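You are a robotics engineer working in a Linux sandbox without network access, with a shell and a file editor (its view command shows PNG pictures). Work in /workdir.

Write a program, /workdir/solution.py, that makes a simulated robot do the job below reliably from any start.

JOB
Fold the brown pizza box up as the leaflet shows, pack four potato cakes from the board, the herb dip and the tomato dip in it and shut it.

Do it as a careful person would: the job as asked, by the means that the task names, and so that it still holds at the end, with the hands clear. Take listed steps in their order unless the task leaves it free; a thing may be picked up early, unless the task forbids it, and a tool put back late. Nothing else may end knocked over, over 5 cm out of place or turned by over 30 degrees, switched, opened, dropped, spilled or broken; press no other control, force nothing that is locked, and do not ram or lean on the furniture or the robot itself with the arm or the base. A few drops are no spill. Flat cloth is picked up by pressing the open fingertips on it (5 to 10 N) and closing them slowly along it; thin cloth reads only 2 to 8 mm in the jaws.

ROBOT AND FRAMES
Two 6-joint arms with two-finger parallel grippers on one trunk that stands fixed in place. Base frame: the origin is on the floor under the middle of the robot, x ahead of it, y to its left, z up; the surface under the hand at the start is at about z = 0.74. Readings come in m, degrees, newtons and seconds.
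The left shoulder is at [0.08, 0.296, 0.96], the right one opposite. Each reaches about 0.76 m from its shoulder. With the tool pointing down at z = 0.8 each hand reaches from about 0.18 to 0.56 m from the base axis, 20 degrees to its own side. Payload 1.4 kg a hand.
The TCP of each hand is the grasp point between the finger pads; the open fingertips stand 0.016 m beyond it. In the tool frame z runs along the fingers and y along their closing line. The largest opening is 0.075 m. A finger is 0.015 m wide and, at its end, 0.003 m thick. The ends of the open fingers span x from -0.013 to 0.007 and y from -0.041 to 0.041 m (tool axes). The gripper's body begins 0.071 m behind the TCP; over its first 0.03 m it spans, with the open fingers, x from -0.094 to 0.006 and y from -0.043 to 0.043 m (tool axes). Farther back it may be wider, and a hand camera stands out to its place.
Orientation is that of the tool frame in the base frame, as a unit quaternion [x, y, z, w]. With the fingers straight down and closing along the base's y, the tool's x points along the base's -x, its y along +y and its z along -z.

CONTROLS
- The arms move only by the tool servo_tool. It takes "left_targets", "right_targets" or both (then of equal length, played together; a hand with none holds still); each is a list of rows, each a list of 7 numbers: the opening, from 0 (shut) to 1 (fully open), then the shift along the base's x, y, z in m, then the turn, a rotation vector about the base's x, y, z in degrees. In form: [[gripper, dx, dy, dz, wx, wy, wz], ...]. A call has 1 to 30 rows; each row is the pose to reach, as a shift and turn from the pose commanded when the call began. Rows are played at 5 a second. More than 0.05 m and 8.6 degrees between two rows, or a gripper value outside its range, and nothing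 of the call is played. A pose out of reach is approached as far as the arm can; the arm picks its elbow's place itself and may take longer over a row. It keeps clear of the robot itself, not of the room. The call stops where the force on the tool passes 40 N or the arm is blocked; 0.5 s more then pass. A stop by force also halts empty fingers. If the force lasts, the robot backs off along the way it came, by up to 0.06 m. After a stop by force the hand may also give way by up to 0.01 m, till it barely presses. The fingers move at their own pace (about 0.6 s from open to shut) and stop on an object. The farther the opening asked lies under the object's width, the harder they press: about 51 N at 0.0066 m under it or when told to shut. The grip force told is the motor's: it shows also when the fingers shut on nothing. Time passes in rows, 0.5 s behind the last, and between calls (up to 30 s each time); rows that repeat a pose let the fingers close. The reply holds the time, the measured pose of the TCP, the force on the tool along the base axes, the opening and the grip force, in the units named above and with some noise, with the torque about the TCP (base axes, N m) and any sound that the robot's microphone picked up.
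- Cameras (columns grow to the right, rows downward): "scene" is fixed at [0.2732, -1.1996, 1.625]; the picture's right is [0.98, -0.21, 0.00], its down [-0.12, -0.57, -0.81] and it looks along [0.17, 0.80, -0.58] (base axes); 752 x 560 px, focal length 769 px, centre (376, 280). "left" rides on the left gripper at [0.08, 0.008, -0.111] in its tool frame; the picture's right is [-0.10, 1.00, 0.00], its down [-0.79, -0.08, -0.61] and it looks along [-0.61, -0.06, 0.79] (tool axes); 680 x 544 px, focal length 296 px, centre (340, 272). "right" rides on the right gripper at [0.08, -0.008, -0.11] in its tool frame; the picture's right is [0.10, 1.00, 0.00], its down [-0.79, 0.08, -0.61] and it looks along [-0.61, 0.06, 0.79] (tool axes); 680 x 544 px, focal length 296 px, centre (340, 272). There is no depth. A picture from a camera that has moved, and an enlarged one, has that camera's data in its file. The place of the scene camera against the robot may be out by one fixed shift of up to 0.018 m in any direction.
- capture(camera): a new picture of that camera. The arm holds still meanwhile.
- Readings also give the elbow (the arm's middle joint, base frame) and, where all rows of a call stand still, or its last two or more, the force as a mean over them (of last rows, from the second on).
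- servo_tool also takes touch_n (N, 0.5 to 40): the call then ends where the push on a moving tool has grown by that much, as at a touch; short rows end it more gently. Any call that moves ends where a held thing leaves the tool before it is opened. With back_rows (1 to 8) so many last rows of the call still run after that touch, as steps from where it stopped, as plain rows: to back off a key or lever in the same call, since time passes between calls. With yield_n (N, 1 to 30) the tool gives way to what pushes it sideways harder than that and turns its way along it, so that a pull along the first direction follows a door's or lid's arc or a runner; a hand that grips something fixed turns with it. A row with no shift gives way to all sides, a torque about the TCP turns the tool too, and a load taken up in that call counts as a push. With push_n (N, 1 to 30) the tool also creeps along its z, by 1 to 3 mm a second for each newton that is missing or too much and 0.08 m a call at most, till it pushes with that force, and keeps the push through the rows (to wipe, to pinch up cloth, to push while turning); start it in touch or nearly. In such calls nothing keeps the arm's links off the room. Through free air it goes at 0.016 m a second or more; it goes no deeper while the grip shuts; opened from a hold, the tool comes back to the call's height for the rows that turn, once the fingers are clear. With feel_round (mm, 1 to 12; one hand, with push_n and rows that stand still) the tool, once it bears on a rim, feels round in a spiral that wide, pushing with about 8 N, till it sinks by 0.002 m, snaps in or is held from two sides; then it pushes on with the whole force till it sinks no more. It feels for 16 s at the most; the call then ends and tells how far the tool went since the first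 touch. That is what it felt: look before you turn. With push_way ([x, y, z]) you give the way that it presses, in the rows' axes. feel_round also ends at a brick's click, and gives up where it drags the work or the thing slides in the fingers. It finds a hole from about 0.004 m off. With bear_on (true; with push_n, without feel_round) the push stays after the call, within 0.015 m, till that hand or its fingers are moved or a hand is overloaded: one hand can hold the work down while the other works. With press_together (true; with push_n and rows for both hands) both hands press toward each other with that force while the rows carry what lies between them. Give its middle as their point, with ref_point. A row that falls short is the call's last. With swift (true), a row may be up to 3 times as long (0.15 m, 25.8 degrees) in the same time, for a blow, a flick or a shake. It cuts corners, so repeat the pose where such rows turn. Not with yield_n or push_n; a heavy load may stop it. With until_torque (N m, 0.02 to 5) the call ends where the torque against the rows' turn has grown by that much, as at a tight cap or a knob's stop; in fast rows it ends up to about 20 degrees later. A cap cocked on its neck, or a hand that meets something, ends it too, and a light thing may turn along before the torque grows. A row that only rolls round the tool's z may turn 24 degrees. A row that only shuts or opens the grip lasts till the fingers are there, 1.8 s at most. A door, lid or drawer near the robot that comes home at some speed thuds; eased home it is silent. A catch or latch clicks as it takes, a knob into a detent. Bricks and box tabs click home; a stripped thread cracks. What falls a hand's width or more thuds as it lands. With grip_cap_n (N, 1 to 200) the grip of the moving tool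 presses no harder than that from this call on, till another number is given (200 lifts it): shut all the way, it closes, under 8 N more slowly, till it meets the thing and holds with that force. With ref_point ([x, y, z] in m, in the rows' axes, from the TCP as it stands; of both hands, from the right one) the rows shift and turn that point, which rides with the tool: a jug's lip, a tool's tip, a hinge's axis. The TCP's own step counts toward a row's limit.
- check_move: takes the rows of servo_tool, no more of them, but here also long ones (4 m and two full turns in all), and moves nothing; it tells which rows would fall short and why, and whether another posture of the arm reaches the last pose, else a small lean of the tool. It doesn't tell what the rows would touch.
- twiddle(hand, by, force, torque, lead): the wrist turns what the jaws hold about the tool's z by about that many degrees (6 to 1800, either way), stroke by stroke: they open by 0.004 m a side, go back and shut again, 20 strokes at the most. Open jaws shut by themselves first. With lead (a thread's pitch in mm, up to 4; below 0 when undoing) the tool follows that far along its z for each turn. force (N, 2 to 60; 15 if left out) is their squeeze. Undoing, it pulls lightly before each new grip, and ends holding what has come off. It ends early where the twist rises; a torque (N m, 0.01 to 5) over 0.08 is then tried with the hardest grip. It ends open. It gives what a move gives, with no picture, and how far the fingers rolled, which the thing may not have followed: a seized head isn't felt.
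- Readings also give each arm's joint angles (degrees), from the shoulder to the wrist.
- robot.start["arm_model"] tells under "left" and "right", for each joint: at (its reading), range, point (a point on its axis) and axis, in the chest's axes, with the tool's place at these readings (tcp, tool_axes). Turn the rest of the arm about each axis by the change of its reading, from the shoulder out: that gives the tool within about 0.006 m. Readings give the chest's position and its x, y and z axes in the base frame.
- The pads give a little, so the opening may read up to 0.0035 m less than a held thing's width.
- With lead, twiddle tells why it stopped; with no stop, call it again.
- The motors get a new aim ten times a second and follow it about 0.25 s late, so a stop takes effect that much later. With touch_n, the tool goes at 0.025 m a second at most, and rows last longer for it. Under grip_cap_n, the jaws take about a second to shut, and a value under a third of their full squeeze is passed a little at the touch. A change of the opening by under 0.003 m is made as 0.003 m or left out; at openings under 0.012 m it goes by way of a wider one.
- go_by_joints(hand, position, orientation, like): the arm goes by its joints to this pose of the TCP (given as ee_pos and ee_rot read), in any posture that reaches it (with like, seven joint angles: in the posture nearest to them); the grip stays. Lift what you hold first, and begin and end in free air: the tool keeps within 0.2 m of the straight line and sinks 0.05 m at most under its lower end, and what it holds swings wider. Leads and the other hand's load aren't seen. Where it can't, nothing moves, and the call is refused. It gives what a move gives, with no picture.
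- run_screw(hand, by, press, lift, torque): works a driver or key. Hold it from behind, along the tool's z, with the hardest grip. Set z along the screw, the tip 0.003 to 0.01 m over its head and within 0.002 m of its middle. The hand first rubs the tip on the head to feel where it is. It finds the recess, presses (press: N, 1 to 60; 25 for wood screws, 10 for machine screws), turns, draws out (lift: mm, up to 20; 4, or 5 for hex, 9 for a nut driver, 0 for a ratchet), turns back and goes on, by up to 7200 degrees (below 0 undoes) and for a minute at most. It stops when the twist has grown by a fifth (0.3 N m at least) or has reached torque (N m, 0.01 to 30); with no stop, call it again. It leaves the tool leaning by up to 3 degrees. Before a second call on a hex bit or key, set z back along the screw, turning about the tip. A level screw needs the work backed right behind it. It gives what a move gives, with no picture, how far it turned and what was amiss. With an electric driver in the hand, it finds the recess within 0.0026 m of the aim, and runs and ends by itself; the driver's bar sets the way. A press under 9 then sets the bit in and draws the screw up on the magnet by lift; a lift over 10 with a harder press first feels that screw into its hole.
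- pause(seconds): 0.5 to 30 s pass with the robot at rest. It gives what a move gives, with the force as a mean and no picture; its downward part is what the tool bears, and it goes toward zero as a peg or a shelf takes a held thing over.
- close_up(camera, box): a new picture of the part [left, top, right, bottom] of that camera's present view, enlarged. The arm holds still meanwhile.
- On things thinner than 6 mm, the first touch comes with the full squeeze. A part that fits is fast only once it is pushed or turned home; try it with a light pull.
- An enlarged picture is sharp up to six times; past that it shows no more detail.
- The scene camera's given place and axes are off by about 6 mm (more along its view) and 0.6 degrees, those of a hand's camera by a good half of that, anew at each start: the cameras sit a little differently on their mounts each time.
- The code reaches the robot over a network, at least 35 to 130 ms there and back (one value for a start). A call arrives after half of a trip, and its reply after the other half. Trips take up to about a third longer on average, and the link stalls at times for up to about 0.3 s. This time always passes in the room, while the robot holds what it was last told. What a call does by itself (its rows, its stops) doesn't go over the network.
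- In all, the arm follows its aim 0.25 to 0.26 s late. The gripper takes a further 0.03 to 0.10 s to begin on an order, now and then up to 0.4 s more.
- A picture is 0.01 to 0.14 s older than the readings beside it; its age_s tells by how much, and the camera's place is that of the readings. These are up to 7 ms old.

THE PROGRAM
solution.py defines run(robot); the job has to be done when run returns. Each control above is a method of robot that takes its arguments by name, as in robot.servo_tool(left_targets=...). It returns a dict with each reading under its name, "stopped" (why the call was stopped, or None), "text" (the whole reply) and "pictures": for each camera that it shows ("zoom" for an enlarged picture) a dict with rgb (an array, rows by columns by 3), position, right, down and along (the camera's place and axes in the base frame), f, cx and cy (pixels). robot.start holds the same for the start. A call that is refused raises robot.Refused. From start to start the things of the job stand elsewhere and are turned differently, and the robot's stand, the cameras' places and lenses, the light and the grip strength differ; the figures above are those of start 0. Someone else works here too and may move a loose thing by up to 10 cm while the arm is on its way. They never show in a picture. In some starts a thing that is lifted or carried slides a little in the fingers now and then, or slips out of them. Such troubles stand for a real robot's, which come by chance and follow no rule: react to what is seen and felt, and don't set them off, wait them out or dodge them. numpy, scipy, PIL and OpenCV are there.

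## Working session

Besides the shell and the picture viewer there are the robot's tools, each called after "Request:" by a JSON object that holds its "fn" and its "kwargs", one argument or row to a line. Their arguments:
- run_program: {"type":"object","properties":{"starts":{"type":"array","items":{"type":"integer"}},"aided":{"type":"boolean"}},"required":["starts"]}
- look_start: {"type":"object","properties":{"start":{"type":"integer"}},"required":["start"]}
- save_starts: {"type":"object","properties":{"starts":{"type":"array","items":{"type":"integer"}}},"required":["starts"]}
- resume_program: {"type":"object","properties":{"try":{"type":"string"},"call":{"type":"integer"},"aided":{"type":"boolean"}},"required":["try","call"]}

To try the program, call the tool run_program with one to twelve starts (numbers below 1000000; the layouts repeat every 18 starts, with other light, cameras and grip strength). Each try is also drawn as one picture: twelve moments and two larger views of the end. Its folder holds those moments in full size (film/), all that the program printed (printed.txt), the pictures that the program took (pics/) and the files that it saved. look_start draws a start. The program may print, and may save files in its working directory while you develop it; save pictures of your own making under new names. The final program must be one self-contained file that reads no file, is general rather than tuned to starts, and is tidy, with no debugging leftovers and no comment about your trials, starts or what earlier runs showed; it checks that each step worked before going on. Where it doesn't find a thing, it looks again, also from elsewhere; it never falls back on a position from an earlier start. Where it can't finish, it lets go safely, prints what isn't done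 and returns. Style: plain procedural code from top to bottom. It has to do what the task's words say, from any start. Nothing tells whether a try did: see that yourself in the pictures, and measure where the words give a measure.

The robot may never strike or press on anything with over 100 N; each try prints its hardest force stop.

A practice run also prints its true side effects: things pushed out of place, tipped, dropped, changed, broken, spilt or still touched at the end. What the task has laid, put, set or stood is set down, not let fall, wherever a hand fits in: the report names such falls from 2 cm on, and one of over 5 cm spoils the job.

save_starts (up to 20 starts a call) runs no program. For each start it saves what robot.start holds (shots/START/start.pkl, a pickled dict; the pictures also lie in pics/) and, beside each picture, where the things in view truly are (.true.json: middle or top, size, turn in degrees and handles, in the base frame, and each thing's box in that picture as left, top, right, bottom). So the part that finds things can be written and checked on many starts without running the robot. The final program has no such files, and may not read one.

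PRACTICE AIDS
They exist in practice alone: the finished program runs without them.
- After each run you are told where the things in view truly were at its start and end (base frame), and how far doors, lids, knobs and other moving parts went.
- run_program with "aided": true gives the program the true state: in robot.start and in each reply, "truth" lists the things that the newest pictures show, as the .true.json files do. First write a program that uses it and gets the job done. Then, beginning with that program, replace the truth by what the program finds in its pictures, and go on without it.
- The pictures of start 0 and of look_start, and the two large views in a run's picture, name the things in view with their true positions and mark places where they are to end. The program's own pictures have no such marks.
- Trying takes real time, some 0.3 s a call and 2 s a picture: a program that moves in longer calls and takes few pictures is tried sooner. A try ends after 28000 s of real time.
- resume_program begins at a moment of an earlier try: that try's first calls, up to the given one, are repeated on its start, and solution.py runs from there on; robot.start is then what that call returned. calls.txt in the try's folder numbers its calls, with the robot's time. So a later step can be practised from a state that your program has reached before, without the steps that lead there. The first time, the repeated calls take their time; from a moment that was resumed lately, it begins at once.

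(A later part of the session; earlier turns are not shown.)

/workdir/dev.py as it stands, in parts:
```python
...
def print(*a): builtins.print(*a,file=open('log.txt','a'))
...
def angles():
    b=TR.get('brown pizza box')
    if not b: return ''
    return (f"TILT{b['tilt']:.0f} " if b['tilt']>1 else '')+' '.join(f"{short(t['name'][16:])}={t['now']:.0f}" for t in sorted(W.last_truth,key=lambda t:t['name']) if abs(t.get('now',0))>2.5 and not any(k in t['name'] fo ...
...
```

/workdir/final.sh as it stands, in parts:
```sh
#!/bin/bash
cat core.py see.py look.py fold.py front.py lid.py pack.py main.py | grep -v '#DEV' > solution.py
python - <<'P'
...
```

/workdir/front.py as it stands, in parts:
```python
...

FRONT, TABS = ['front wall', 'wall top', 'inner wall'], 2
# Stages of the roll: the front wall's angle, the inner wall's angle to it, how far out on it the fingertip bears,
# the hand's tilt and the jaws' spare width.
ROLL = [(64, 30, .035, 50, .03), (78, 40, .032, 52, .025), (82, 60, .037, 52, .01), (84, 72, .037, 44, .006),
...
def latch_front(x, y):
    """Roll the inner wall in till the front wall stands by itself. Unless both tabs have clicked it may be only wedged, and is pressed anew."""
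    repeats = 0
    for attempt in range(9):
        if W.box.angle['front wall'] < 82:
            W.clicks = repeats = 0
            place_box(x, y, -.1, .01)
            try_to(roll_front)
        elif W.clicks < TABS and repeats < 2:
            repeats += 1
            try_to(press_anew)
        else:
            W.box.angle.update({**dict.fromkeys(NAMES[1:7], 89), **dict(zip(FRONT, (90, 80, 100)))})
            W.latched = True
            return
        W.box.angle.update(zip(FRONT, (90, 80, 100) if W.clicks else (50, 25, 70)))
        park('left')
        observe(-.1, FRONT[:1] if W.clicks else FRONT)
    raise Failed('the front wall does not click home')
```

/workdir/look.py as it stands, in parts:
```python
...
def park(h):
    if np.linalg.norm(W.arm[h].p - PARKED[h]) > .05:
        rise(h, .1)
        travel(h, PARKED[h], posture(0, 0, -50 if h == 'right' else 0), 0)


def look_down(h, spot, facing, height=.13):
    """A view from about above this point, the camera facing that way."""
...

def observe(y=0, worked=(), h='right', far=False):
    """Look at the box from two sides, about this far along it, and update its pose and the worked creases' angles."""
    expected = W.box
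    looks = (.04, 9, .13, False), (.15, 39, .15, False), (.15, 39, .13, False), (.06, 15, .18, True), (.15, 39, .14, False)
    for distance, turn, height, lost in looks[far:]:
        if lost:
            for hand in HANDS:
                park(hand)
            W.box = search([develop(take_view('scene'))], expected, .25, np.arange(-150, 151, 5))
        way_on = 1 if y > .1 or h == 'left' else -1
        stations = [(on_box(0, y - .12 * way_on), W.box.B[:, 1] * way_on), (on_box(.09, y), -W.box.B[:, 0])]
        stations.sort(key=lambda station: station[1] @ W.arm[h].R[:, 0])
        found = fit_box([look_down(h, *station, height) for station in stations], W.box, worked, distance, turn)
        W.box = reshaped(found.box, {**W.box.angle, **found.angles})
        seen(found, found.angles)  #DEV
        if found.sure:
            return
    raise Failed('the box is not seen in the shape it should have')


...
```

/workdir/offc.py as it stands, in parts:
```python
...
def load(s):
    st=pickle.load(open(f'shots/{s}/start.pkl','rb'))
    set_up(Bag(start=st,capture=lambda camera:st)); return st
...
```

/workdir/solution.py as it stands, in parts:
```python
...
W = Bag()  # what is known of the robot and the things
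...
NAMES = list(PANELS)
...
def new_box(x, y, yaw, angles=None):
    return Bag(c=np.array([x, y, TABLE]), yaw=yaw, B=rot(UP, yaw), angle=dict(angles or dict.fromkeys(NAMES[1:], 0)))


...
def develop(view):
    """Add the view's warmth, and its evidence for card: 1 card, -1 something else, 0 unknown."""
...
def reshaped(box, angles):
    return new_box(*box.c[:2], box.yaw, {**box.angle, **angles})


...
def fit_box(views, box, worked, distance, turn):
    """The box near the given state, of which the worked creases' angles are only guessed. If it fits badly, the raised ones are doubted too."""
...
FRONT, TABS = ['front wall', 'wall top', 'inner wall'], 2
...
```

```bash
cd /workdir && cat offc.py && cat > t30.py <<'E'
import glob,pickle,sys,time
exec(open('solution.py').read())
def views_of(f):
    vs,box,gain,c,B,tr=pickle.load(open(f,'rb'));W.gain=gain;out=[]
    for v in vs:
        rgb=cv2.imdecode(v['rgb'],1);sh=rgb.shape[:2]
        out.append(develop(Bag(camera=v['camera'],rgb=rgb,free=np.unpackbits(v['free'])[:sh[0]*sh[1]].reshape(sh).astype(np.float32),p=v['p'],R=v['R'],f=v['f'],centre=v['centre'])))
    return out,box,c
for f in ['161_start141/vw86','161_start141/vw168','161_start141/vw250','161_start141/vw333','130_start45/vw725','135_start55/vw706','135_start62/vw696','139_start98/vw863']:
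    V,box,c=views_of(f'runs/{f}.pkl')
    for dy in (0,.008,-.008):
      o=[]
      for g in ((50,25,70),(90,80,100)):
        b=new_box(c[0],c[1]+dy,181,{**box.angle,**dict(zip(FRONT,g))});t=time.time()
        r=fit_box(V,b,FRONT,.04,9)
        o.append(f"m{r.merit:.0f} s{int(r.sure)} dy{(r.box.c-c)[1]*1000:.0f} "+'/'.join('%.0f'%r.box.angle[n] for n in FRONT)+' %.1fs'%(time.time()-t))
      print(f,dy,' | '.join(o))
E
python t30.py
```

```text
import pickle,json,time,numpy as np
from PIL import Image
[exec(open(f+'.py').read(),globals()) for f in('core','see','look','fold','front','lid','pack','main')]
np.set_printoptions(precision=3,suppress=True,linewidth=200)
def load(s):
    st=pickle.load(open(f'shots/{s}/start.pkl','rb'))
    set_up(Bag(start=st,capture=lambda camera:st)); return st
def draw(view,box,edges=None,sc=1):
    im=cv2.resize(view.rgb,None,fx=sc,fy=sc,interpolation=cv2.INTER_CUBIC)
    fr=cv2.resize(view.free,None,fx=sc,fy=sc);im[fr<.5]=im[fr<.5]//2+np.array([0,60,0],np.uint8)
    for P in panel_corners(box):
        if ((P-view.p)@view.R[:,2]).min()>.02: cv2.polylines(im,[np.round((project(view,(P[::2]+P[1::2])/2)*sc-.5)*16).astype(np.int32)],True,(0,0,255),1,cv2.LINE_AA,4)
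    if edges is not None:
        for u in edges.pixel: cv2.circle(im,tuple(np.round((u*sc-.5)*16).astype(int)),20,(255,0,0),-1,cv2.LINE_AA,4)
    return im
def sheet(ims,cols,name='v/s.png'):
    h,w=max(i.shape[0] for i in ims),max(i.shape[1] for i in ims);S=np.zeros((h*-(-len(ims)//cols),w*cols,3),np.uint8)
    for k,i in enumerate(ims): S[k//cols*h:][:i.shape[0],k%cols*w:][:,:i.shape[1]]=i
    Image.fromarray(S).save(name)
def lv(d):
    v=Bag(**d);v.rgb=cv2.imdecode(d['rgb'],1);v.free=np.unpackbits(d['free'])[:v.rgb.shape[0]*v.rgb.shape[1]].reshape(v.rgb.shape[:2]).astype(np.float32);return develop(v)
def loadvw(f):
    vs,box,W.gain,c,B,truth=pickle.load(open(f,'rb'));return [lv(d) for d in vs],box,c,B,truth
import glob,os,re as _re
def replay(run,n):
    """state and original views of the observation that ended at call n"""
    caps=[int(l.split()[0]) for l in open(f'runs/{run}/calls.txt') if 'capture' in l]
    pics=sorted(glob.glob(f'runs/{run}/pics/*.png'),key=lambda f:int(os.path.basename(f).split('_')[0]));pics=pics[len(pics)-len(caps):]
    d,g,tr,nv,_=pickle.load(open(f'runs/{run}/st{n}.pkl','rb'));vars(W).update(d);k=caps.index(n);vs=[]
    vw=pickle.load(open(f'runs/{run}/vw{n}.pkl','rb'))
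    for f in pics[k+1-len(vw[0]):k+1]:
        j=json.load(open(f[:-3]+'json'));j['rgb']=np.array(Image.open(f).convert('RGB'));cam=f.split('_')[-1][:-4]
        W.robot=Bag(capture=lambda camera:{'pictures':{camera:j}});vs.append(develop(take_view(cam)))
    TN=lambda n:{'flap':'lid flap'}.get(n,n.replace('near','right').replace('far','left').replace('wing','lid wing'))
    T=new_box(*vw[3][:2],heading(vw[4][:,0])%360,{m:tr.get(TN(m),{}).get('now',0) for m in NAMES[1:]})
    return vs,T
def show(tag,f,T,names=()):
    b=getattr(f,'box',f);print(tag,((b.c-T.c)[:2]*1000).round(),round(b.yaw-T.yaw,1),*[f'{n}={b.angle[n]:.0f}({T.angle[n]:.0f})' for n in names],*([f'{len(f.hits)}/{len(f.tried)}'] if b is not f else []))
161_start141/vw86 0 m277 s1 dy2 93/30/46 1.0s | m258 s1 dy3 93/30/125 1.0s
161_start141/vw86 0.008 m276 s1 dy2 93/31/45 1.0s | m258 s1 dy3 93/30/125 1.0s
161_start141/vw86 -0.008 m277 s1 dy2 93/30/46 1.0s | m274 s1 dy3 94/29/124 1.0s
161_start141/vw168 0 m286 s1 dy0 91/33/48 1.0s | m246 s1 dy2 94/22/113 1.0s
161_start141/vw168 0.008 m285 s1 dy1 92/32/48 1.0s | m246 s1 dy2 94/22/113 1.0s
161_start141/vw168 -0.008 m286 s1 dy0 91/33/48 1.0s | m243 s1 dy2 94/24/75 1.0s
161_start141/vw250 0 m341 s1 dy3 94/25/54 1.1s | m297 s1 dy3 94/20/109 1.0s
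161_start141/vw250 0.008 m335 s1 dy3 94/28/50 1.0s | m297 s1 dy3 94/20/109 1.0s
161_start141/vw250 -0.008 m341 s1 dy3 94/25/54 1.1s | m329 s1 dy3 94/29/124 1.1s
161_start141/vw333 0 m318 s1 dy3 94/29/50 1.1s | m305 s1 dy3 94/25/110 1.0s
161_start141/vw333 0.008 m318 s1 dy1 92/29/52 1.1s | m305 s1 dy3 94/25/110 1.1s
161_start141/vw333 -0.008 m318 s1 dy3 94/29/50 1.0s | m253 s1 dy3 94/22/89 1.0s
130_start45/vw725 0 m247 s1 dy-0 52/47/68 1.0s | m158 s1 dy31 93/28/111 1.0s
130_start45/vw725 0.008 m247 s1 dy-0 52/47/68 1.0s | m158 s1 dy31 93/28/111 0.9s
130_start45/vw725 -0.008 m247 s1 dy-0 52/47/68 0.9s | m158 s1 dy31 93/28/111 0.9s
135_start55/vw706 0 m253 s1 dy1 50/51/65 0.9s | m251 s1 dy1 51/46/72 0.9s
135_start55/vw706 0.008 m251 s1 dy1 50/47/69 0.9s | m251 s1 dy1 51/46/72 0.9s
135_start55/vw706 -0.008 m253 s1 dy1 50/51/65 0.9s | m251 s1 dy1 51/46/72 0.8s
135_start62/vw696 0 m240 s1 dy-1 52/44/70 0.8s | m234 s1 dy2 53/77/35 0.8s
135_start62/vw696 0.008 m240 s1 dy-1 52/44/70 0.8s | m234 s1 dy2 53/77/35 0.8s
135_start62/vw696 -0.008 m240 s1 dy-1 52/44/70 0.8s | m238 s1 dy-1 52/45/69 0.8s
139_start98/vw863 0 m274 s1 dy-1 51/46/70 0.8s | m175 s1 dy30 93/31/111 0.8s
139_start98/vw863 0.008 m274 s1 dy-1 51/46/70 0.8s | m263 s1 dy-1 51/51/65 0.9s
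139_start98/vw863 -0.008 m274 s1 dy-1 51/47/70 0.8s | m175 s1 dy30 93/31/111 0.8s
```

```bash
cd /workdir && python - <<'E'
s=open('look.py').read()
s=s.replace("""def observe(y=0, worked=(), h='right', far=False):
    \"\"\"Look at the box from two sides, about this far along it, and update its pose and the worked creases' angles.\"\"\"
""","""def observe(y=0, worked=(), h='right', far=False, other_shapes=()):
    \"\"\"Look at the box from two sides, about this far along it, and update its pose and the worked creases' angles.\"\"\"
""")
s=s.replace("""        found = fit_box([look_down(h, *station, height) for station in stations], W.box, worked, distance, turn)
""","""        views = [look_down(h, *station, height) for station in stations]
        found = max((fit_box(views, reshaped(W.box, shape), worked, distance, turn) for shape in ({}, *other_shapes)), key=lambda f: f.merit)
""")
open('look.py','w').write(s)
s=open('front.py').read()
s=s.replace("FRONT, TABS = ['front wall', 'wall top', 'inner wall'], 2\n","""FRONT, TABS = ['front wall', 'wall top', 'inner wall'], 2
STANDING, SPRUNG = dict(zip(FRONT, (90, 80, 100))), dict(zip(FRONT, (50, 25, 70)))
""")
s=s.replace("""            W.box.angle.update({**dict.fromkeys(NAMES[1:7], 89), **dict(zip(FRONT, (90, 80, 100)))})
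""","""            W.box.angle.update({**dict.fromkeys(NAMES[1:7], 89), **STANDING})
""")
s=s.replace("""        W.box.angle.update(zip(FRONT, (90, 80, 100) if W.clicks else (50, 25, 70)))
        park('left')
        observe(-.1, FRONT[:1] if W.clicks else FRONT)
""","""        W.box.angle.update(STANDING if W.clicks else SPRUNG)
        park('left')
        if W.clicks:
            observe(-.1, FRONT[:1])
        else:
            observe(-.1, FRONT, other_shapes=[STANDING])
""")
open('front.py','w').write(s)
E
./final.sh; diff old/final_v2.py solution.py; cp solution.py old/final_v3.py
```

```text
unused top: []
1628 lines, longest 150
DUPLICATES []
237c237
<         W.clicks += 'click' in W.reply['text']
---
>         W.clicks += W.reply['text'].count('click')
730c730
< def observe(y=0, worked=(), h='right', far=False):
---
> def observe(y=0, worked=(), h='right', far=False, other_shapes=()):
742c742,743
<         found = fit_box([look_down(h, *station, height) for station in stations], W.box, worked, distance, turn)
---
>         views = [look_down(h, *station, height) for station in stations]
>         found = max((fit_box(views, reshaped(W.box, shape), worked, distance, turn) for shape in ({}, *other_shapes)), key=lambda f: f.merit)
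1051c1052,1053
< FRONT = ['front wall', 'wall top', 'inner wall']
---
> FRONT, TABS = ['front wall', 'wall top', 'inner wall'], 2
> STANDING, SPRUNG = dict(zip(FRONT, (90, 80, 100))), dict(zip(FRONT, (50, 25, 70)))
1142a1145,1157
>     press_home()
> 
> 
> def press_anew():
>     """Take hold of a front wall that stands already, to press it home."""
>     above, astride = (front_pose((-.0235, up), 0, .04) for up in (.11, .028))
>     hold_down('right', on_box(.035, .025), 15)
>     reach_over('left', above.at, above.R, .04, above.ref, .01)
>     move('left', above, way(n=2), astride, way(n=1))
>     press_home()
> 
> 
> def press_home():
1163c1178
<     h, clicks, spot = 'right', W.clicks, on_box(x, -.096, .058)
---
>     h, spot, press = 'right', on_box(x, -.096, .058), 23
1165c1180
<     for press in (23, 26, 28, 30):
---
>     for attempt in range(4):
1167,1171c1182,1190
<         move(h, way(spot, n=2), way(push=-5 * UP, n=2), way(push=-press * UP, n=3), way(n=2))
<         move('left', way(g=0, n=8), grip_cap_n=35)
<         with suppress(Hitch):
<             move(h, way(push=-(press + 3) * UP, n=2), way(n=1))
<         move('left', way(g=.015 / .075, n=6))
---
>         try:
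>             move(h, way(spot, n=2), way(push=-5 * UP, n=2), way(push=-press * UP, n=3), way(n=2))
>             move('left', way(g=0, n=8), grip_cap_n=35)
>             with suppress(Hitch):
>                 move(h, way(push=-(press + 3) * UP, n=2), way(n=1))
>             move('left', way(g=.015 / .075, n=6))
>             press += 2 if attempt else 3
>         except Hitch:  # too hard a press stops the robot
>             press -= 2
1173c1192
<         if W.clicks > clicks:
---
>         if W.clicks >= TABS:
1192,1195c1211,1222
<     """Roll the inner wall in till the front wall stands by itself, which it does only with the tabs in their slots."""
<     for attempt in range(7):
<         if W.box.angle['front wall'] > 82:
<             W.box.angle.update({**dict.fromkeys(NAMES[1:7], 89), **dict(zip(FRONT, (90, 80, 100)))})
---
>     """Roll the inner wall in till the front wall stands by itself. Unless both tabs have clicked it may be only wedged, and is pressed anew."""
>     repeats = 0
>     for attempt in range(9):
>         if W.box.angle['front wall'] < 82:
>             W.clicks = repeats = 0
>             place_box(x, y, -.1, .01)
>             try_to(roll_front)
>         elif W.clicks < TABS and repeats < 2:
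>             repeats += 1
>             try_to(press_anew)
>         else:
>             W.box.angle.update({**dict.fromkeys(NAMES[1:7], 89), **STANDING})
1198,1201c1225
<         place_box(x, y, -.1, .01)
<         clicks = W.clicks
<         try_to(roll_front)
<         W.box.angle.update(zip(FRONT, (90, 80, 100) if W.clicks > clicks else (50, 25, 70)))
---
>         W.box.angle.update(STANDING if W.clicks else SPRUNG)
1203c1227,1230
<         observe(-.1, FRONT[:1] if W.clicks > clicks else FRONT)
---
>         if W.clicks:
>             observe(-.1, FRONT[:1])
>         else:
>             observe(-.1, FRONT, other_shapes=[STANDING])
```

Request:
{"fn": "run_program", "kwargs": {
  "starts": [143,144,145,146,147,148,149,150,151,152,153,154]
}}

```text
start 143: the program ran to its end; ended at 1836 s after 1322 calls; force stops 0; side effects: none; picture: runs/162_start143/film.png
truly, at the start (base frame, m): brown pizza box middle [0.532, -0.143, 0.741], turned 169.0 degrees; potato cake middle [0.39, 0.214, 0.758], turned 107.0 degrees; brown pizza box inside top [0.531, -0.144, 0.743], turned 169.0 degrees; potato cake middle [0.417, 0.132, 0.758], turned 177.0 degrees; potato cake middle [0.502, 0.157, 0.758], turned -43.0 degrees; potato cake middle [0.474, 0.238, 0.758], turned -113.0 degrees; herb dip middle [0.561, 0.266, 0.761], turned -73.0 degrees; tomato dip middle [0.586, 0.183, 0.761], turned -73.0 degrees; brown pizza box right side middle [0.412, -0.119, 0.741], turned to 0.0 degrees (shut 90.0, open 0.0); brown pizza box right front ear middle [0.436, 0.006, 0.741], turned to -0.0 degrees (shut 90.0, open 0.0); board middle [0.489, 0.199, 0.744], turned -73.0 degrees; brown pizza box right back ear middle [0.388, -0.244, 0.741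], turned to 0.0 degrees (shut 90.0, open 0.0); brown pizza box front wall middle [0.556, -0.018, 0.741], turned to -0.0 degrees (shut 90.0, open 0.0); brown pizza box wall top middle [0.561, 0.011, 0.741], turned to -0.0 degrees (shut 90.0, open 0.0); brown pizza box back wall middle [0.508, -0.267, 0.741], turned to -0.0 degrees (shut 90.0, open 0.0); brown pizza box inner wall middle [0.567, 0.039, 0.741], turned to 0.0 degrees (shut 90.0, open 0.0)
truly, at the end (base frame, m): board middle [0.489, 0.199, 0.744], turned -73.0 degrees; brown pizza box wall top middle [0.397, 0.021, 0.793], turned to 82.5 degrees (shut 90.0, open 0.0); brown pizza box front wall middle [0.397, 0.024, 0.767], turned to 89.5 degrees (shut 90.0, open 0.0); brown pizza box inner wall middle [0.397, 0.017, 0.768], turned to 96.9 degrees (shut 90.0, open 0.0); brown pizza box back wall middle [0.411, -0.18, 0.767], turned to 87.6 degrees (shut 90.0, open 0.0)
truly, parts that move: brown pizza box right side turns from 90 (shut) to 0 (open) degrees: 0 at the start, 0 to 128.7 on the way, 90.1 at the end; brown pizza box right front ear turns from 90 (shut) to 0 (open) degrees: -0 at the start, -0.8 to 163.6 on the way, 89.6 at the end; brown pizza box right back ear turns from 90 (shut) to 0 (open) degrees: 0 at the start, -0.5 to 162.8 on the way, 89.5 at the end; brown pizza box front wall turns from 90 (shut) to 0 (open) degrees: -0 at the start, -1 to 91.6 on the way, 89.5 at the end; brown pizza box wall top turns from 90 (shut) to 0 (open) degrees: -0 at the start, -0 to 85.6 on the way, 82.5 at the end; brown pizza box back wall turns from 90 (shut) to 0 (open) degrees: -0 at the start, -0.6 to 90.5 on the way, 87.6 at the end; brown pizza box inner wall turns from 90 (shut) to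 0 (open) degrees: 0 at the start, -1.1 to 123.6 on the way, 96.9 at the end; brown pizza box right lid wing turns from 90 (shut) to 0 (open) degrees: 0 at the start, 0 to 128.7 on the way, 90.1 at the end
The box is folded, packed and shut.

start 144: the program ran to its end; ended at 1833 s after 1303 calls; force stops 0; side effects: none; picture: runs/162_start144/film.png
truly, at the start (base frame, m): brown pizza box middle [0.413, -0.176, 0.741], turned -142.0 degrees; potato cake middle [0.521, 0.132, 0.758], turned -109.0 degrees; brown pizza box inside top [0.414, -0.177, 0.743], turned -142.0 degrees; potato cake middle [0.547, 0.214, 0.758], turned -39.0 degrees; potato cake middle [0.464, 0.244, 0.758], turned 101.0 degrees; potato cake middle [0.439, 0.162, 0.758], turned 31.0 degrees; herb dip middle [0.353, 0.19, 0.761], turned 71.0 degrees; tomato dip middle [0.381, 0.271, 0.761], turned 71.0 degrees; brown pizza box inner wall middle [0.299, -0.031, 0.741], turned to 0.0 degrees (shut 90.0, open 0.0); brown pizza box wall top middle [0.317, -0.053, 0.741], turned to -0.0 degrees (shut 90.0, open 0.0); brown pizza box front wall middle [0.335, -0.076, 0.741], turned to -0.0 degrees (shut 90.0, open 0.0); brown pizza box right front ear middle [0.239, -0.151, 0.741], turned to -0.0 degrees (shut 90.0, open 0.0); brown pizza box left front ear middle [0.43, 0.0, 0.741], turned to -0.0 degrees (shut 90.0, open 0.0); brown pizza box right side middle [0.317, -0.251, 0.741], turned to 0.0 degrees (shut 90.0, open 0.0); board middle [0.45, 0.202, 0.744], turned 71.0 degrees; brown pizza box left side middle [0.509, -0.1, 0.741], turned to 0.0 degrees (shut 90.0, open 0.0)
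truly, at the end (base frame, m): board middle [0.45, 0.202, 0.744], turned 71.0 degrees; brown pizza box wall top middle [0.39, 0.024, 0.793], turned to 85.9 degrees (shut 90.0, open 0.0); brown pizza box front wall middle [0.389, 0.027, 0.767], turned to 89.5 degrees (shut 90.0, open 0.0); brown pizza box inner wall middle [0.39, 0.02, 0.768], turned to 93.6 degrees (shut 90.0, open 0.0); brown pizza box back wall middle [0.411, -0.176, 0.767], turned to 87.6 degrees (shut 90.0, open 0.0)
truly, parts that move: brown pizza box inner wall turns from 90 (shut) to 0 (open) degrees: 0 at the start, 0 to 122.9 on the way, 93.6 at the end; brown pizza box wall top turns from 90 (shut) to 0 (open) degrees: -0 at the start, -0 to 89.9 on the way, 85.9 at the end; brown pizza box front wall turns from 90 (shut) to 0 (open) degrees: -0 at the start, -1 to 90.6 on the way, 89.5 at the end; brown pizza box right front ear turns from 90 (shut) to 0 (open) degrees: -0 at the start, -0.9 to 163.4 on the way, 89.6 at the end; brown pizza box left front ear turns from 90 (shut) to 0 (open) degrees: -0 at the start, -28.9 to 161.7 on the way, 89.6 at the end; brown pizza box right side turns from 90 (shut) to 0 (open) degrees: 0 at the start, 0 to 127.2 on the way, 89.8 at the end; brown pizza box left side turns from 90 (shut) to 0 (open) degrees: 0 at the start, 0 to 148.4 on the way, 89.6 at the end; brown pizza box right back ear turns from 90 (shut) to 0 (open) degrees: 0 at the start, -0.9 to 163.5 on the way, 89.5 at the end
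Hitch in lift_stroke: stopped in row 20 (right hand): the arm was blocked (hand on something outside); the commanded pose is now the measured one
Hitch in transfer: the cake is not where it was
The box is folded, packed and shut.

start 145: the program ran to its end; ended at 1719 s after 1265 calls; force stops 1, the hardest at 40 N; side effects: none; picture: runs/162_start145/film.png
truly, at the start (base frame, m): brown pizza box middle [0.497, -0.201, 0.741], turned -149.0 degrees; potato cake middle [0.464, 0.222, 0.758], turned 80.0 degrees; brown pizza box inside top [0.498, -0.203, 0.743], turned -149.0 degrees; potato cake middle [0.45, 0.137, 0.758], turned 150.0 degrees; potato cake middle [0.537, 0.12, 0.758], turned -70.0 degrees; potato cake middle [0.549, 0.205, 0.758], turned -140.0 degrees; herb dip middle [0.639, 0.19, 0.761], turned -100.0 degrees; tomato dip middle [0.623, 0.105, 0.761], turned -100.0 degrees; brown pizza box right front ear middle [0.327, -0.155, 0.741], turned to -0.0 degrees (shut 90.0, open 0.0); brown pizza box inner wall middle [0.401, -0.043, 0.741], turned to 0.0 degrees (shut 90.0, open 0.0); brown pizza box wall top middle [0.416, -0.068, 0.741], turned to -0.0 degrees (shut 90.0, open 0.0); brown pizza box front wall middle [0.431, -0.092, 0.741], turned to -0.0 degrees (shut 90.0, open 0.0); brown pizza box right side middle [0.393, -0.264, 0.741], turned to 0.0 degrees (shut 90.0, open 0.0); brown pizza box left front ear middle [0.535, -0.029, 0.741], turned to -0.0 degrees (shut 90.0, open 0.0); brown pizza box left side middle [0.601, -0.138, 0.741], turned to 0.0 degrees (shut 90.0, open 0.0); brown pizza box right back ear middle [0.458, -0.373, 0.741], turned to 0.0 degrees (shut 90.0, open 0.0)
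truly, at the end (base frame, m): board middle [0.545, 0.163, 0.744], turned -100.0 degrees; brown pizza box wall top middle [0.398, 0.016, 0.793], turned to 80.6 degrees (shut 90.0, open 0.0); brown pizza box front wall middle [0.398, 0.019, 0.767], turned to 89.5 degrees (shut 90.0, open 0.0); brown pizza box inner wall middle [0.399, 0.012, 0.769], turned to 98.5 degrees (shut 90.0, open 0.0); brown pizza box back wall middle [0.41, -0.185, 0.767], turned to 87.6 degrees (shut 90.0, open 0.0)
truly, parts that move: brown pizza box right front ear turns from 90 (shut) to 0 (open) degrees: -0 at the start, -2 to 164.5 on the way, 89.6 at the end; brown pizza box inner wall turns from 90 (shut) to 0 (open) degrees: 0 at the start, 0 to 122.9 on the way, 98.5 at the end; brown pizza box wall top turns from 90 (shut) to 0 (open) degrees: -0 at the start, -0 to 83 on the way, 80.6 at the end; brown pizza box front wall turns from 90 (shut) to 0 (open) degrees: -0 at the start, -1 to 90.6 on the way, 89.5 at the end; brown pizza box right side turns from 90 (shut) to 0 (open) degrees: 0 at the start, 0 to 121.5 on the way, 90.2 at the end; brown pizza box left front ear turns from 90 (shut) to 0 (open) degrees: -0 at the start, -27.3 to 159.1 on the way, 89.6 at the end; brown pizza box left side turns from 90 (shut) to 0 (open) degrees: 0 at the start, 0 to 147.4 on the way, 89.6 at the end; brown pizza box right back ear turns from 90 (shut) to 0 (open) degrees: 0 at the start, -2 to 161.8 on the way, 89.5 at the end
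Hitch in lift_stroke: stopped in row 2 (right hand): the force on the tool passed its limit at 40 N (the readings are from after the stop); the commanded pose is now the measured one
The box is folded, packed and shut.

start 146: the program ran to its end; ended at 1828 s after 1317 calls; force stops 1, the hardest at 40 N; side effects: none; picture: runs/162_start146/film.png
truly, at the start (base frame, m): brown pizza box middle [0.472, -0.199, 0.741], turned 180.0 degrees; potato cake middle [0.529, 0.287, 0.758], turned 1.0 degrees; brown pizza box inside top [0.472, -0.2, 0.743], turned 180.0 degrees; potato cake middle [0.529, 0.2, 0.758], turned 141.0 degrees; potato cake middle [0.443, 0.284, 0.758], turned 71.0 degrees; potato cake middle [0.443, 0.196, 0.758], turned -149.0 degrees; herb dip middle [0.531, 0.109, 0.761], turned -179.0 degrees; tomato dip middle [0.445, 0.108, 0.761], turned -179.0 degrees; brown pizza box right front ear middle [0.351, -0.07, 0.741], turned to -0.0 degrees (shut 90.0, open 0.0); brown pizza box right side middle [0.35, -0.198, 0.741], turned to 0.0 degrees (shut 90.0, open 0.0); board middle [0.487, 0.196, 0.744], turned -179.0 degrees; brown pizza box front wall middle [0.473, -0.071, 0.741], turned to -0.0 degrees (shut 90.0, open 0.0); brown pizza box wall top middle [0.474, -0.042, 0.741], turned to -0.0 degrees (shut 90.0, open 0.0); brown pizza box inner wall middle [0.474, -0.014, 0.741], turned to 0.0 degrees (shut 90.0, open 0.0); brown pizza box right back ear middle [0.35, -0.324, 0.741], turned to 0.0 degrees (shut 90.0, open 0.0); brown pizza box left front ear middle [0.595, -0.072, 0.741], turned to -0.0 degrees (shut 90.0, open 0.0)
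truly, at the end (base frame, m): board middle [0.487, 0.196, 0.744], turned -179.0 degrees; brown pizza box wall top middle [0.394, 0.039, 0.793], turned to 82.0 degrees (shut 90.0, open 0.0); brown pizza box front wall middle [0.393, 0.043, 0.767], turned to 89.5 degrees (shut 90.0, open 0.0); brown pizza box inner wall middle [0.394, 0.036, 0.768], turned to 97.1 degrees (shut 90.0, open 0.0)
truly, parts that move: brown pizza box right front ear turns from 90 (shut) to 0 (open) degrees: -0 at the start, -1.3 to 163.6 on the way, 89.6 at the end; brown pizza box right side turns from 90 (shut) to 0 (open) degrees: 0 at the start, 0 to 130 on the way, 90 at the end; brown pizza box front wall turns from 90 (shut) to 0 (open) degrees: -0 at the start, -1 to 90.7 on the way, 89.5 at the end; brown pizza box wall top turns from 90 (shut) to 0 (open) degrees: -0 at the start, -0 to 85.1 on the way, 82 at the end; brown pizza box inner wall turns from 90 (shut) to 0 (open) degrees: 0 at the start, 0 to 122.1 on the way, 97.1 at the end; brown pizza box right back ear turns from 90 (shut) to 0 (open) degrees: 0 at the start, -1.3 to 162.1 on the way, 89.5 at the end; brown pizza box left front ear turns from 90 (shut) to 0 (open) degrees: -0 at the start, -27.8 to 157.8 on the way, 89.6 at the end; brown pizza box right lid wing turns from 90 (shut) to 0 (open) degrees: 0 at the start, 0 to 134.4 on the way, 90.8 at the end
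Hitch in lift_stroke: stopped in row 14 (right hand): the force on the tool passed its limit at 40 N (the readings are from after the stop); the commanded pose is now the measured one
The box is folded, packed and shut.

start 147: the program ran to its end; ended at 1824 s after 1319 calls; force stops 1, the hardest at 40 N; side effects: none; picture: runs/162_start147/film.png
truly, at the start (base frame, m): brown pizza box middle [0.457, -0.194, 0.741], turned 170.0 degrees; potato cake middle [0.482, 0.121, 0.758], turned -156.0 degrees; brown pizza box inside top [0.457, -0.195, 0.743], turned 170.0 degrees; potato cake middle [0.421, 0.182, 0.758], turned 134.0 degrees; potato cake middle [0.485, 0.242, 0.758], turned -86.0 degrees; potato cake middle [0.546, 0.181, 0.758], turned -16.0 degrees; herb dip middle [0.55, 0.305, 0.761], turned -46.0 degrees; tomato dip middle [0.609, 0.243, 0.761], turned -46.0 degrees; brown pizza box right front ear middle [0.359, -0.047, 0.741], turned to -0.0 degrees (shut 90.0, open 0.0); brown pizza box right side middle [0.337, -0.173, 0.741], turned to 0.0 degrees (shut 90.0, open 0.0); brown pizza box front wall middle [0.479, -0.068, 0.741], turned to -0.0 degrees (shut 90.0, open 0.0); brown pizza box wall top middle [0.484, -0.04, 0.741], turned to -0.0 degrees (shut 90.0, open 0.0); brown pizza box inner wall middle [0.489, -0.012, 0.741], turned to 0.0 degrees (shut 90.0, open 0.0); board middle [0.516, 0.213, 0.744], turned -46.0 degrees; brown pizza box right back ear middle [0.316, -0.298, 0.741], turned to 0.0 degrees (shut 90.0, open 0.0); brown pizza box left front ear middle [0.599, -0.089, 0.741], turned to -0.0 degrees (shut 90.0, open 0.0)
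truly, at the end (base frame, m): board middle [0.516, 0.213, 0.744], turned -46.0 degrees; brown pizza box wall top middle [0.391, 0.022, 0.793], turned to 79.1 degrees (shut 90.0, open 0.0); brown pizza box front wall middle [0.39, 0.025, 0.767], turned to 89.6 degrees (shut 90.0, open 0.0); brown pizza box inner wall middle [0.391, 0.018, 0.769], turned to 99.9 degrees (shut 90.0, open 0.0); brown pizza box back wall middle [0.403, -0.179, 0.767], turned to 87.6 degrees (shut 90.0, open 0.0)
truly, parts that move: brown pizza box right front ear turns from 90 (shut) to 0 (open) degrees: -0 at the start, -1.2 to 163.4 on the way, 89.6 at the end; brown pizza box right side turns from 90 (shut) to 0 (open) degrees: 0 at the start, 0 to 128.9 on the way, 90 at the end; brown pizza box front wall turns from 90 (shut) to 0 (open) degrees: -0 at the start, -1 to 90.6 on the way, 89.6 at the end; brown pizza box wall top turns from 90 (shut) to 0 (open) degrees: -0 at the start, -0 to 82.7 on the way, 79.1 at the end; brown pizza box inner wall turns from 90 (shut) to 0 (open) degrees: 0 at the start, 0 to 126.9 on the way, 99.9 at the end; brown pizza box right back ear turns from 90 (shut) to 0 (open) degrees: 0 at the start, -1.3 to 163.2 on the way, 89.5 at the end; brown pizza box left front ear turns from 90 (shut) to 0 (open) degrees: -0 at the start, -28.4 to 153.8 on the way, 89.6 at the end; brown pizza box right lid wing turns from 90 (shut) to 0 (open) degrees: 0 at the start, 0 to 125.6 on the way, 90.4 at the end
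Hitch in roll_front: stopped in row 2 (right hand): the force on the tool passed its limit at 40 N (the readings are from after the stop); the commanded pose is now the measured one
The box is folded, packed and shut.

start 148: the program ran to its end; ended at 1998 s after 1450 calls; force stops 1, the hardest at 40 N; side effects: none; picture: runs/162_start148/film.png
truly, at the start (base frame, m): brown pizza box middle [0.509, -0.236, 0.741], turned 158.0 degrees; potato cake middle [0.569, 0.151, 0.758], turned -22.0 degrees; brown pizza box inside top [0.509, -0.237, 0.743], turned 158.0 degrees; potato cake middle [0.482, 0.069, 0.758], turned 48.0 degrees; potato cake middle [0.568, 0.065, 0.758], turned -92.0 degrees; potato cake middle [0.481, 0.155, 0.758], turned 118.0 degrees; herb dip middle [0.391, 0.071, 0.761], turned 88.0 degrees; tomato dip middle [0.393, 0.157, 0.761], turned 88.0 degrees; brown pizza box right side middle [0.396, -0.189, 0.741], turned to 0.0 degrees (shut 90.0, open 0.0); brown pizza box right front ear middle [0.445, -0.071, 0.741], turned to -0.0 degrees (shut 90.0, open 0.0); board middle [0.48, 0.111, 0.744], turned 88.0 degrees; brown pizza box right back ear middle [0.348, -0.306, 0.741], turned to 0.0 degrees (shut 90.0, open 0.0); brown pizza box front wall middle [0.558, -0.118, 0.741], turned to -0.0 degrees (shut 90.0, open 0.0); brown pizza box wall top middle [0.569, -0.091, 0.741], turned to -0.0 degrees (shut 90.0, open 0.0); brown pizza box inner wall middle [0.58, -0.065, 0.741], turned to 0.0 degrees (shut 90.0, open 0.0); brown pizza box back wall middle [0.461, -0.353, 0.741], turned to -0.0 degrees (shut 90.0, open 0.0)
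truly, at the end (base frame, m): board middle [0.48, 0.111, 0.744], turned 88.0 degrees; brown pizza box wall top middle [0.39, 0.009, 0.793], turned to 88.5 degrees (shut 90.0, open 0.0); brown pizza box front wall middle [0.39, 0.012, 0.767], turned to 89.4 degrees (shut 90.0, open 0.0); brown pizza box inner wall middle [0.39, 0.005, 0.768], turned to 90.8 degrees (shut 90.0, open 0.0); brown pizza box back wall middle [0.411, -0.191, 0.767], turned to 87.6 degrees (shut 90.0, open 0.0)
truly, parts that move: brown pizza box right side turns from 90 (shut) to 0 (open) degrees: 0 at the start, 0 to 127.2 on the way, 90.2 at the end; brown pizza box right front ear turns from 90 (shut) to 0 (open) degrees: -0 at the start, -1.3 to 163.9 on the way, 89.6 at the end; brown pizza box right back ear turns from 90 (shut) to 0 (open) degrees: 0 at the start, -0.9 to 163.1 on the way, 89.5 at the end; brown pizza box front wall turns from 90 (shut) to 0 (open) degrees: -0 at the start, -1.6 to 90.9 on the way, 89.4 at the end; brown pizza box wall top turns from 90 (shut) to 0 (open) degrees: -0 at the start, -0 to 93.4 on the way, 88.5 at the end; brown pizza box inner wall turns from 90 (shut) to 0 (open) degrees: 0 at the start, -1.4 to 110.2 on the way, 90.8 at the end; brown pizza box back wall turns from 90 (shut) to 0 (open) degrees: -0 at the start, -0.3 to 90.5 on the way, 87.6 at the end; brown pizza box lid flap turns from 90 (shut) to 0 (open) degrees: 0 at the start, 0 to 105.6 on the way, 85.4 at the end
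Hitch in lift_stroke: stopped in row 12 (right hand): the force on the tool passed its limit at 40 N (the readings are from after the stop); the commanded pose is now the measured one
The box is folded, packed and shut.

start 149: the program ran to its end; ended at 1785 s after 1259 calls; force stops 0; side effects: none; picture: runs/162_start149/film.png
truly, at the start (base frame, m): brown pizza box middle [0.463, -0.121, 0.741], turned 173.0 degrees; potato cake middle [0.554, 0.168, 0.758], turned -106.0 degrees; brown pizza box inside top [0.463, -0.123, 0.743], turned 173.0 degrees; potato cake middle [0.468, 0.16, 0.758], turned -176.0 degrees; potato cake middle [0.463, 0.247, 0.758], turned -36.0 degrees; potato cake middle [0.549, 0.256, 0.758], turned 34.0 degrees; herb dip middle [0.455, 0.338, 0.761], turned 4.0 degrees; tomato dip middle [0.541, 0.344, 0.761], turned 4.0 degrees; brown pizza box right side middle [0.342, -0.107, 0.741], turned to 0.0 degrees (shut 90.0, open 0.0); brown pizza box right front ear middle [0.357, 0.019, 0.741], turned to -0.0 degrees (shut 90.0, open 0.0); brown pizza box right back ear middle [0.327, -0.233, 0.741], turned to 0.0 degrees (shut 90.0, open 0.0); brown pizza box front wall middle [0.478, 0.005, 0.741], turned to -0.0 degrees (shut 90.0, open 0.0); brown pizza box wall top middle [0.481, 0.034, 0.741], turned to -0.0 degrees (shut 90.0, open 0.0); brown pizza box inner wall middle [0.485, 0.062, 0.741], turned to 0.0 degrees (shut 90.0, open 0.0); brown pizza box back wall middle [0.448, -0.248, 0.741], turned to -0.0 degrees (shut 90.0, open 0.0); brown pizza box right lid wing middle [0.322, -0.359, 0.741], turned to 0.0 degrees (shut 90.0, open 0.0)
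truly, at the end (base frame, m): brown pizza box middle [0.392, -0.072, 0.741], turned -175.0 degrees; board middle [0.505, 0.253, 0.744], turned 4.0 degrees; brown pizza box wall top middle [0.384, 0.026, 0.793], turned to 85.3 degrees (shut 90.0, open 0.0); brown pizza box front wall middle [0.384, 0.029, 0.767], turned to 89.5 degrees (shut 90.0, open 0.0); brown pizza box inner wall middle [0.385, 0.022, 0.768], turned to 93.9 degrees (shut 90.0, open 0.0); brown pizza box back wall middle [0.4, -0.175, 0.767], turned to 87.6 degrees (shut 90.0, open 0.0)
truly, parts that move: brown pizza box right side turns from 90 (shut) to 0 (open) degrees: 0 at the start, 0 to 99.9 on the way, 89.9 at the end; brown pizza box right front ear turns from 90 (shut) to 0 (open) degrees: -0 at the start, -1.9 to 163.2 on the way, 89.6 at the end; brown pizza box right back ear turns from 90 (shut) to 0 (open) degrees: 0 at the start, -1.8 to 161.6 on the way, 89.5 at the end; brown pizza box front wall turns from 90 (shut) to 0 (open) degrees: -0 at the start, -1 to 90.6 on the way, 89.5 at the end; brown pizza box wall top turns from 90 (shut) to 0 (open) degrees: -0 at the start, -0 to 88.8 on the way, 85.3 at the end; brown pizza box inner wall turns from 90 (shut) to 0 (open) degrees: 0 at the start, -0.9 to 121.8 on the way, 93.9 at the end; brown pizza box back wall turns from 90 (shut) to 0 (open) degrees: -0 at the start, -0.7 to 90.5 on the way, 87.6 at the end; brown pizza box right lid wing turns from 90 (shut) to 0 (open) degrees: 0 at the start, 0 to 129.5 on the way, 90.6 at the end
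The box is folded, packed and shut.

start 150: the program ran to its end; ended at 1923 s after 1328 calls; force stops 3, the hardest at 40 N; side effects: none; picture: runs/162_start150/film.png
truly, at the start (base frame, m): brown pizza box middle [0.481, -0.189, 0.741], turned 165.0 degrees; potato cake middle [0.372, 0.106, 0.758], turned 145.0 degrees; brown pizza box inside top [0.481, -0.19, 0.743], turned 165.0 degrees; potato cake middle [0.457, 0.083, 0.758], turned -75.0 degrees; potato cake middle [0.476, 0.167, 0.758], turned -145.0 degrees; potato cake middle [0.392, 0.19, 0.758], turned 75.0 degrees; herb dip middle [0.564, 0.144, 0.761], turned -105.0 degrees; tomato dip middle [0.542, 0.061, 0.761], turned -105.0 degrees; brown pizza box right side middle [0.363, -0.157, 0.741], turned to 0.0 degrees (shut 90.0, open 0.0); brown pizza box right front ear middle [0.395, -0.034, 0.741], turned to -0.0 degrees (shut 90.0, open 0.0); brown pizza box right back ear middle [0.331, -0.28, 0.741], turned to 0.0 degrees (shut 90.0, open 0.0); brown pizza box front wall middle [0.513, -0.065, 0.741], turned to -0.0 degrees (shut 90.0, open 0.0); brown pizza box back wall middle [0.449, -0.312, 0.741], turned to -0.0 degrees (shut 90.0, open 0.0); brown pizza box wall top middle [0.521, -0.038, 0.741], turned to -0.0 degrees (shut 90.0, open 0.0); board middle [0.468, 0.125, 0.744], turned -105.0 degrees; brown pizza box inner wall middle [0.528, -0.01, 0.741], turned to 0.0 degrees (shut 90.0, open 0.0)
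truly, at the end (base frame, m): board middle [0.468, 0.125, 0.744], turned -105.0 degrees; brown pizza box wall top middle [0.394, 0.018, 0.793], turned to 79.5 degrees (shut 90.0, open 0.0); brown pizza box front wall middle [0.394, 0.021, 0.767], turned to 89.5 degrees (shut 90.0, open 0.0); brown pizza box inner wall middle [0.394, 0.014, 0.769], turned to 99.6 degrees (shut 90.0, open 0.0); brown pizza box back wall middle [0.41, -0.182, 0.767], turned to 87.6 degrees (shut 90.0, open 0.0)
truly, parts that move: brown pizza box right side turns from 90 (shut) to 0 (open) degrees: 0 at the start, 0 to 93.4 on the way, 90.1 at the end; brown pizza box right front ear turns from 90 (shut) to 0 (open) degrees: -0 at the start, -0.7 to 163.1 on the way, 89.6 at the end; brown pizza box right back ear turns from 90 (shut) to 0 (open) degrees: 0 at the start, -0.3 to 162.7 on the way, 89.5 at the end; brown pizza box front wall turns from 90 (shut) to 0 (open) degrees: -0 at the start, -1 to 91 on the way, 89.5 at the end; brown pizza box back wall turns from 90 (shut) to 0 (open) degrees: -0 at the start, -0.3 to 90.5 on the way, 87.6 at the end; brown pizza box wall top turns from 90 (shut) to 0 (open) degrees: -0 at the start, -0 to 82.9 on the way, 79.5 at the end; brown pizza box inner wall turns from 90 (shut) to 0 (open) degrees: 0 at the start, -1.3 to 122.3 on the way, 99.6 at the end; brown pizza box right lid wing turns from 90 (shut) to 0 (open) degrees: 0 at the start, 0 to 125.8 on the way, 90.5 at the end
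Hitch in lift_stroke: stopped in row 16 (right hand): the force on the tool passed its limit at 40 N (the readings are from after the stop); the commanded pose is now the measured one
Hitch in lift_stroke: stopped in row 18 (right hand): the force on the tool passed its limit at 40 N (the readings are from after the stop); the commanded pose is now the measured one
Hitch in lift_stroke: stopped in row 17 (right hand): the force on the tool passed its limit at 40 N (the readings are from after the stop); the commanded pose is now the measured one
Hitch in transfer: the cake is not where it was
The box is folded, packed and shut.

start 151: the program ran to its end; ended at 1836 s after 1244 calls; force stops 0; side effects: none; picture: runs/162_start151/film.png
truly, at the start (base frame, m): brown pizza box middle [0.503, -0.127, 0.741], turned 165.0 degrees; potato cake middle [0.532, 0.292, 0.758], turned 98.0 degrees; brown pizza box inside top [0.502, -0.129, 0.743], turned 165.0 degrees; potato cake middle [0.503, 0.211, 0.758], turned 28.0 degrees; potato cake middle [0.584, 0.178, 0.758], turned -112.0 degrees; potato cake middle [0.614, 0.259, 0.758], turned -42.0 degrees; herb dip middle [0.418, 0.243, 0.761], turned 68.0 degrees; tomato dip middle [0.45, 0.323, 0.761], turned 68.0 degrees; brown pizza box right side middle [0.384, -0.096, 0.741], turned to 0.0 degrees (shut 90.0, open 0.0); brown pizza box right back ear middle [0.352, -0.218, 0.741], turned to 0.0 degrees (shut 90.0, open 0.0); brown pizza box right front ear middle [0.417, 0.027, 0.741], turned to -0.0 degrees (shut 90.0, open 0.0); board middle [0.516, 0.251, 0.744], turned 68.0 degrees; brown pizza box back wall middle [0.47, -0.25, 0.741], turned to -0.0 degrees (shut 90.0,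 open 0.0); brown pizza box front wall middle [0.535, -0.004, 0.741], turned to -0.0 degrees (shut 90.0, open 0.0); brown pizza box right lid wing middle [0.329, -0.343, 0.741], turned to 0.0 degrees (shut 90.0, open 0.0); brown pizza box wall top middle [0.543, 0.024, 0.741], turned to -0.0 degrees (shut 90.0, open 0.0)
truly, at the end (base frame, m): board middle [0.516, 0.251, 0.744], turned 68.0 degrees; brown pizza box wall top middle [0.391, 0.03, 0.793], turned to 79.9 degrees (shut 90.0, open 0.0); brown pizza box front wall middle [0.391, 0.034, 0.767], turned to 89.5 degrees (shut 90.0, open 0.0); brown pizza box inner wall middle [0.391, 0.027, 0.769], turned to 99.2 degrees (shut 90.0, open 0.0); brown pizza box back wall middle [0.407, -0.17, 0.767], turned to 87.6 degrees (shut 90.0, open 0.0)
truly, parts that move: brown pizza box right side turns from 90 (shut) to 0 (open) degrees: 0 at the start, 0 to 128.8 on the way, 90.4 at the end; brown pizza box right back ear turns from 90 (shut) to 0 (open) degrees: 0 at the start, -1.6 to 90.1 on the way, 89.5 at the end; brown pizza box right front ear turns from 90 (shut) to 0 (open) degrees: -0 at the start, -1.5 to 163.4 on the way, 89.6 at the end; brown pizza box back wall turns from 90 (shut) to 0 (open) degrees: -0 at the start, -0.4 to 90.5 on the way, 87.6 at the end; brown pizza box front wall turns from 90 (shut) to 0 (open) degrees: -0 at the start, -0.9 to 90.6 on the way, 89.5 at the end; brown pizza box right lid wing turns from 90 (shut) to 0 (open) degrees: 0 at the start, 0 to 128.1 on the way, 90.7 at the end; brown pizza box wall top turns from 90 (shut) to 0 (open) degrees: -0 at the start, -0 to 82.8 on the way, 79.9 at the end; brown pizza box lid flap turns from 90 (shut) to 0 (open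) degrees: 0 at the start, 0 to 105.7 on the way, 85.5 at the end
The box is folded, packed and shut.

start 152: the program ran to its end; ended at 1720 s after 1214 calls; force stops 1, the hardest at 40 N; side effects: none; picture: runs/162_start152/film.png
truly, at the start (base frame, m): brown pizza box middle [0.493, -0.147, 0.741], turned -161.0 degrees; potato cake middle [0.434, 0.154, 0.758], turned 156.0 degrees; brown pizza box inside top [0.493, -0.149, 0.743], turned -161.0 degrees; potato cake middle [0.524, 0.234, 0.758], turned -134.0 degrees; potato cake middle [0.522, 0.148, 0.758], turned -64.0 degrees; potato cake middle [0.438, 0.24, 0.758], turned 86.0 degrees; herb dip middle [0.615, 0.229, 0.761], turned -94.0 degrees; tomato dip middle [0.61, 0.143, 0.761], turned -94.0 degrees; brown pizza box right front ear middle [0.336, -0.066, 0.741], turned to -0.0 degrees (shut 90.0, open 0.0); brown pizza box right side middle [0.377, -0.187, 0.741], turned to 0.0 degrees (shut 90.0, open 0.0); brown pizza box front wall middle [0.452, -0.027, 0.741], turned to -0.0 degrees (shut 90.0, open 0.0); brown pizza box wall top middle [0.442, 0.001, 0.741], turned to -0.0 degrees (shut 90.0, open 0.0); brown pizza box inner wall middle [0.433, 0.027, 0.741], turned to 0.0 degrees (shut 90.0, open 0.0); board middle [0.525, 0.191, 0.744], turned -94.0 degrees; brown pizza box right back ear middle [0.418, -0.307, 0.741], turned to 0.0 degrees (shut 90.0, open 0.0); brown pizza box left front ear middle [0.567, 0.013, 0.741], turned to -0.0 degrees (shut 90.0, open 0.0)
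truly, at the end (base frame, m): brown pizza box middle [0.388, -0.081, 0.741], turned -178.0 degrees; brown pizza box inside top [0.388, -0.083, 0.743], turned -178.0 degrees; herb dip middle [0.615, 0.229, 0.761], turned -94.0 degrees; tomato dip middle [0.61, 0.143, 0.761], turned -94.0 degrees; brown pizza box lid flap middle [0.395, -0.326, 0.941], turned to 49.9 degrees (shut 90.0, open 0.0); brown pizza box right lid wing middle [0.303, -0.269, 0.853], turned to 92.8 degrees (shut 90.0, open 0.0); brown pizza box lid middle [0.394, -0.282, 0.839], turned to 41.1 degrees (shut 90.0, open 0.0); board middle [0.525, 0.191, 0.744], turned -94.0 degrees; brown pizza box wall top middle [0.385, 0.018, 0.793], turned to 84.3 degrees (shut 90.0, open 0.0); brown pizza box left lid wing middle [0.485, -0.264, 0.853], turned to 92.6 degrees (shut 90.0, open 0.0); brown pizza box front wall middle [0.385, 0.021, 0.767], turned to 89.5 degrees (shut 90.0, open 0.0); brown pizza box inner wall middle [0.385, 0.014, 0.768], turned to 94.9 degrees (shut 90.0, open 0.0); brown pizza box right back ear middle [0.323, -0.182, 0.767], turned to 88.8 degrees (shut 90.0, open 0.0); brown pizza box back wall middle [0.392, -0.207, 0.749], turned to 17.3 degrees (shut 90.0, open 0.0)
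truly, parts that move: brown pizza box right front ear turns from 90 (shut) to 0 (open) degrees: -0 at the start, -1.3 to 163.4 on the way, 89.6 at the end; brown pizza box right side turns from 90 (shut) to 0 (open) degrees: 0 at the start, 0 to 123.1 on the way, 90 at the end; brown pizza box front wall turns from 90 (shut) to 0 (open) degrees: -0 at the start, -1 to 90.8 on the way, 89.5 at the end; brown pizza box wall top turns from 90 (shut) to 0 (open) degrees: -0 at the start, -0 to 92.2 on the way, 84.3 at the end; brown pizza box inner wall turns from 90 (shut) to 0 (open) degrees: 0 at the start, -1.2 to 110.3 on the way, 94.9 at the end; brown pizza box right back ear turns from 90 (shut) to 0 (open) degrees: 0 at the start, -1.3 to 163.9 on the way, 88.8 at the end; brown pizza box left front ear turns from 90 (shut) to 0 (open) degrees: -0 at the start, -28.5 to 159.2 on the way, 89.6 at the end; brown pizza box back wall turns from 90 (shut) to 0 (open) degrees: -0 at the start, -3.1 to 46.7 on the way, 17.3 at the end
Hitch in press_anew: the inner wall is caught
Hitch in lift_stroke: stopped in row 13 (right hand): the force on the tool passed its limit at 40 N (the readings are from after the stop); the commanded pose is now the measured one
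Not done: folding the lid, packing, shutting the box (the back wall does not stay up).

start 153: the program ran to its end; ended at 1922 s after 1378 calls; force stops 1, the hardest at 40 N; side effects: none; picture: runs/162_start153/film.png
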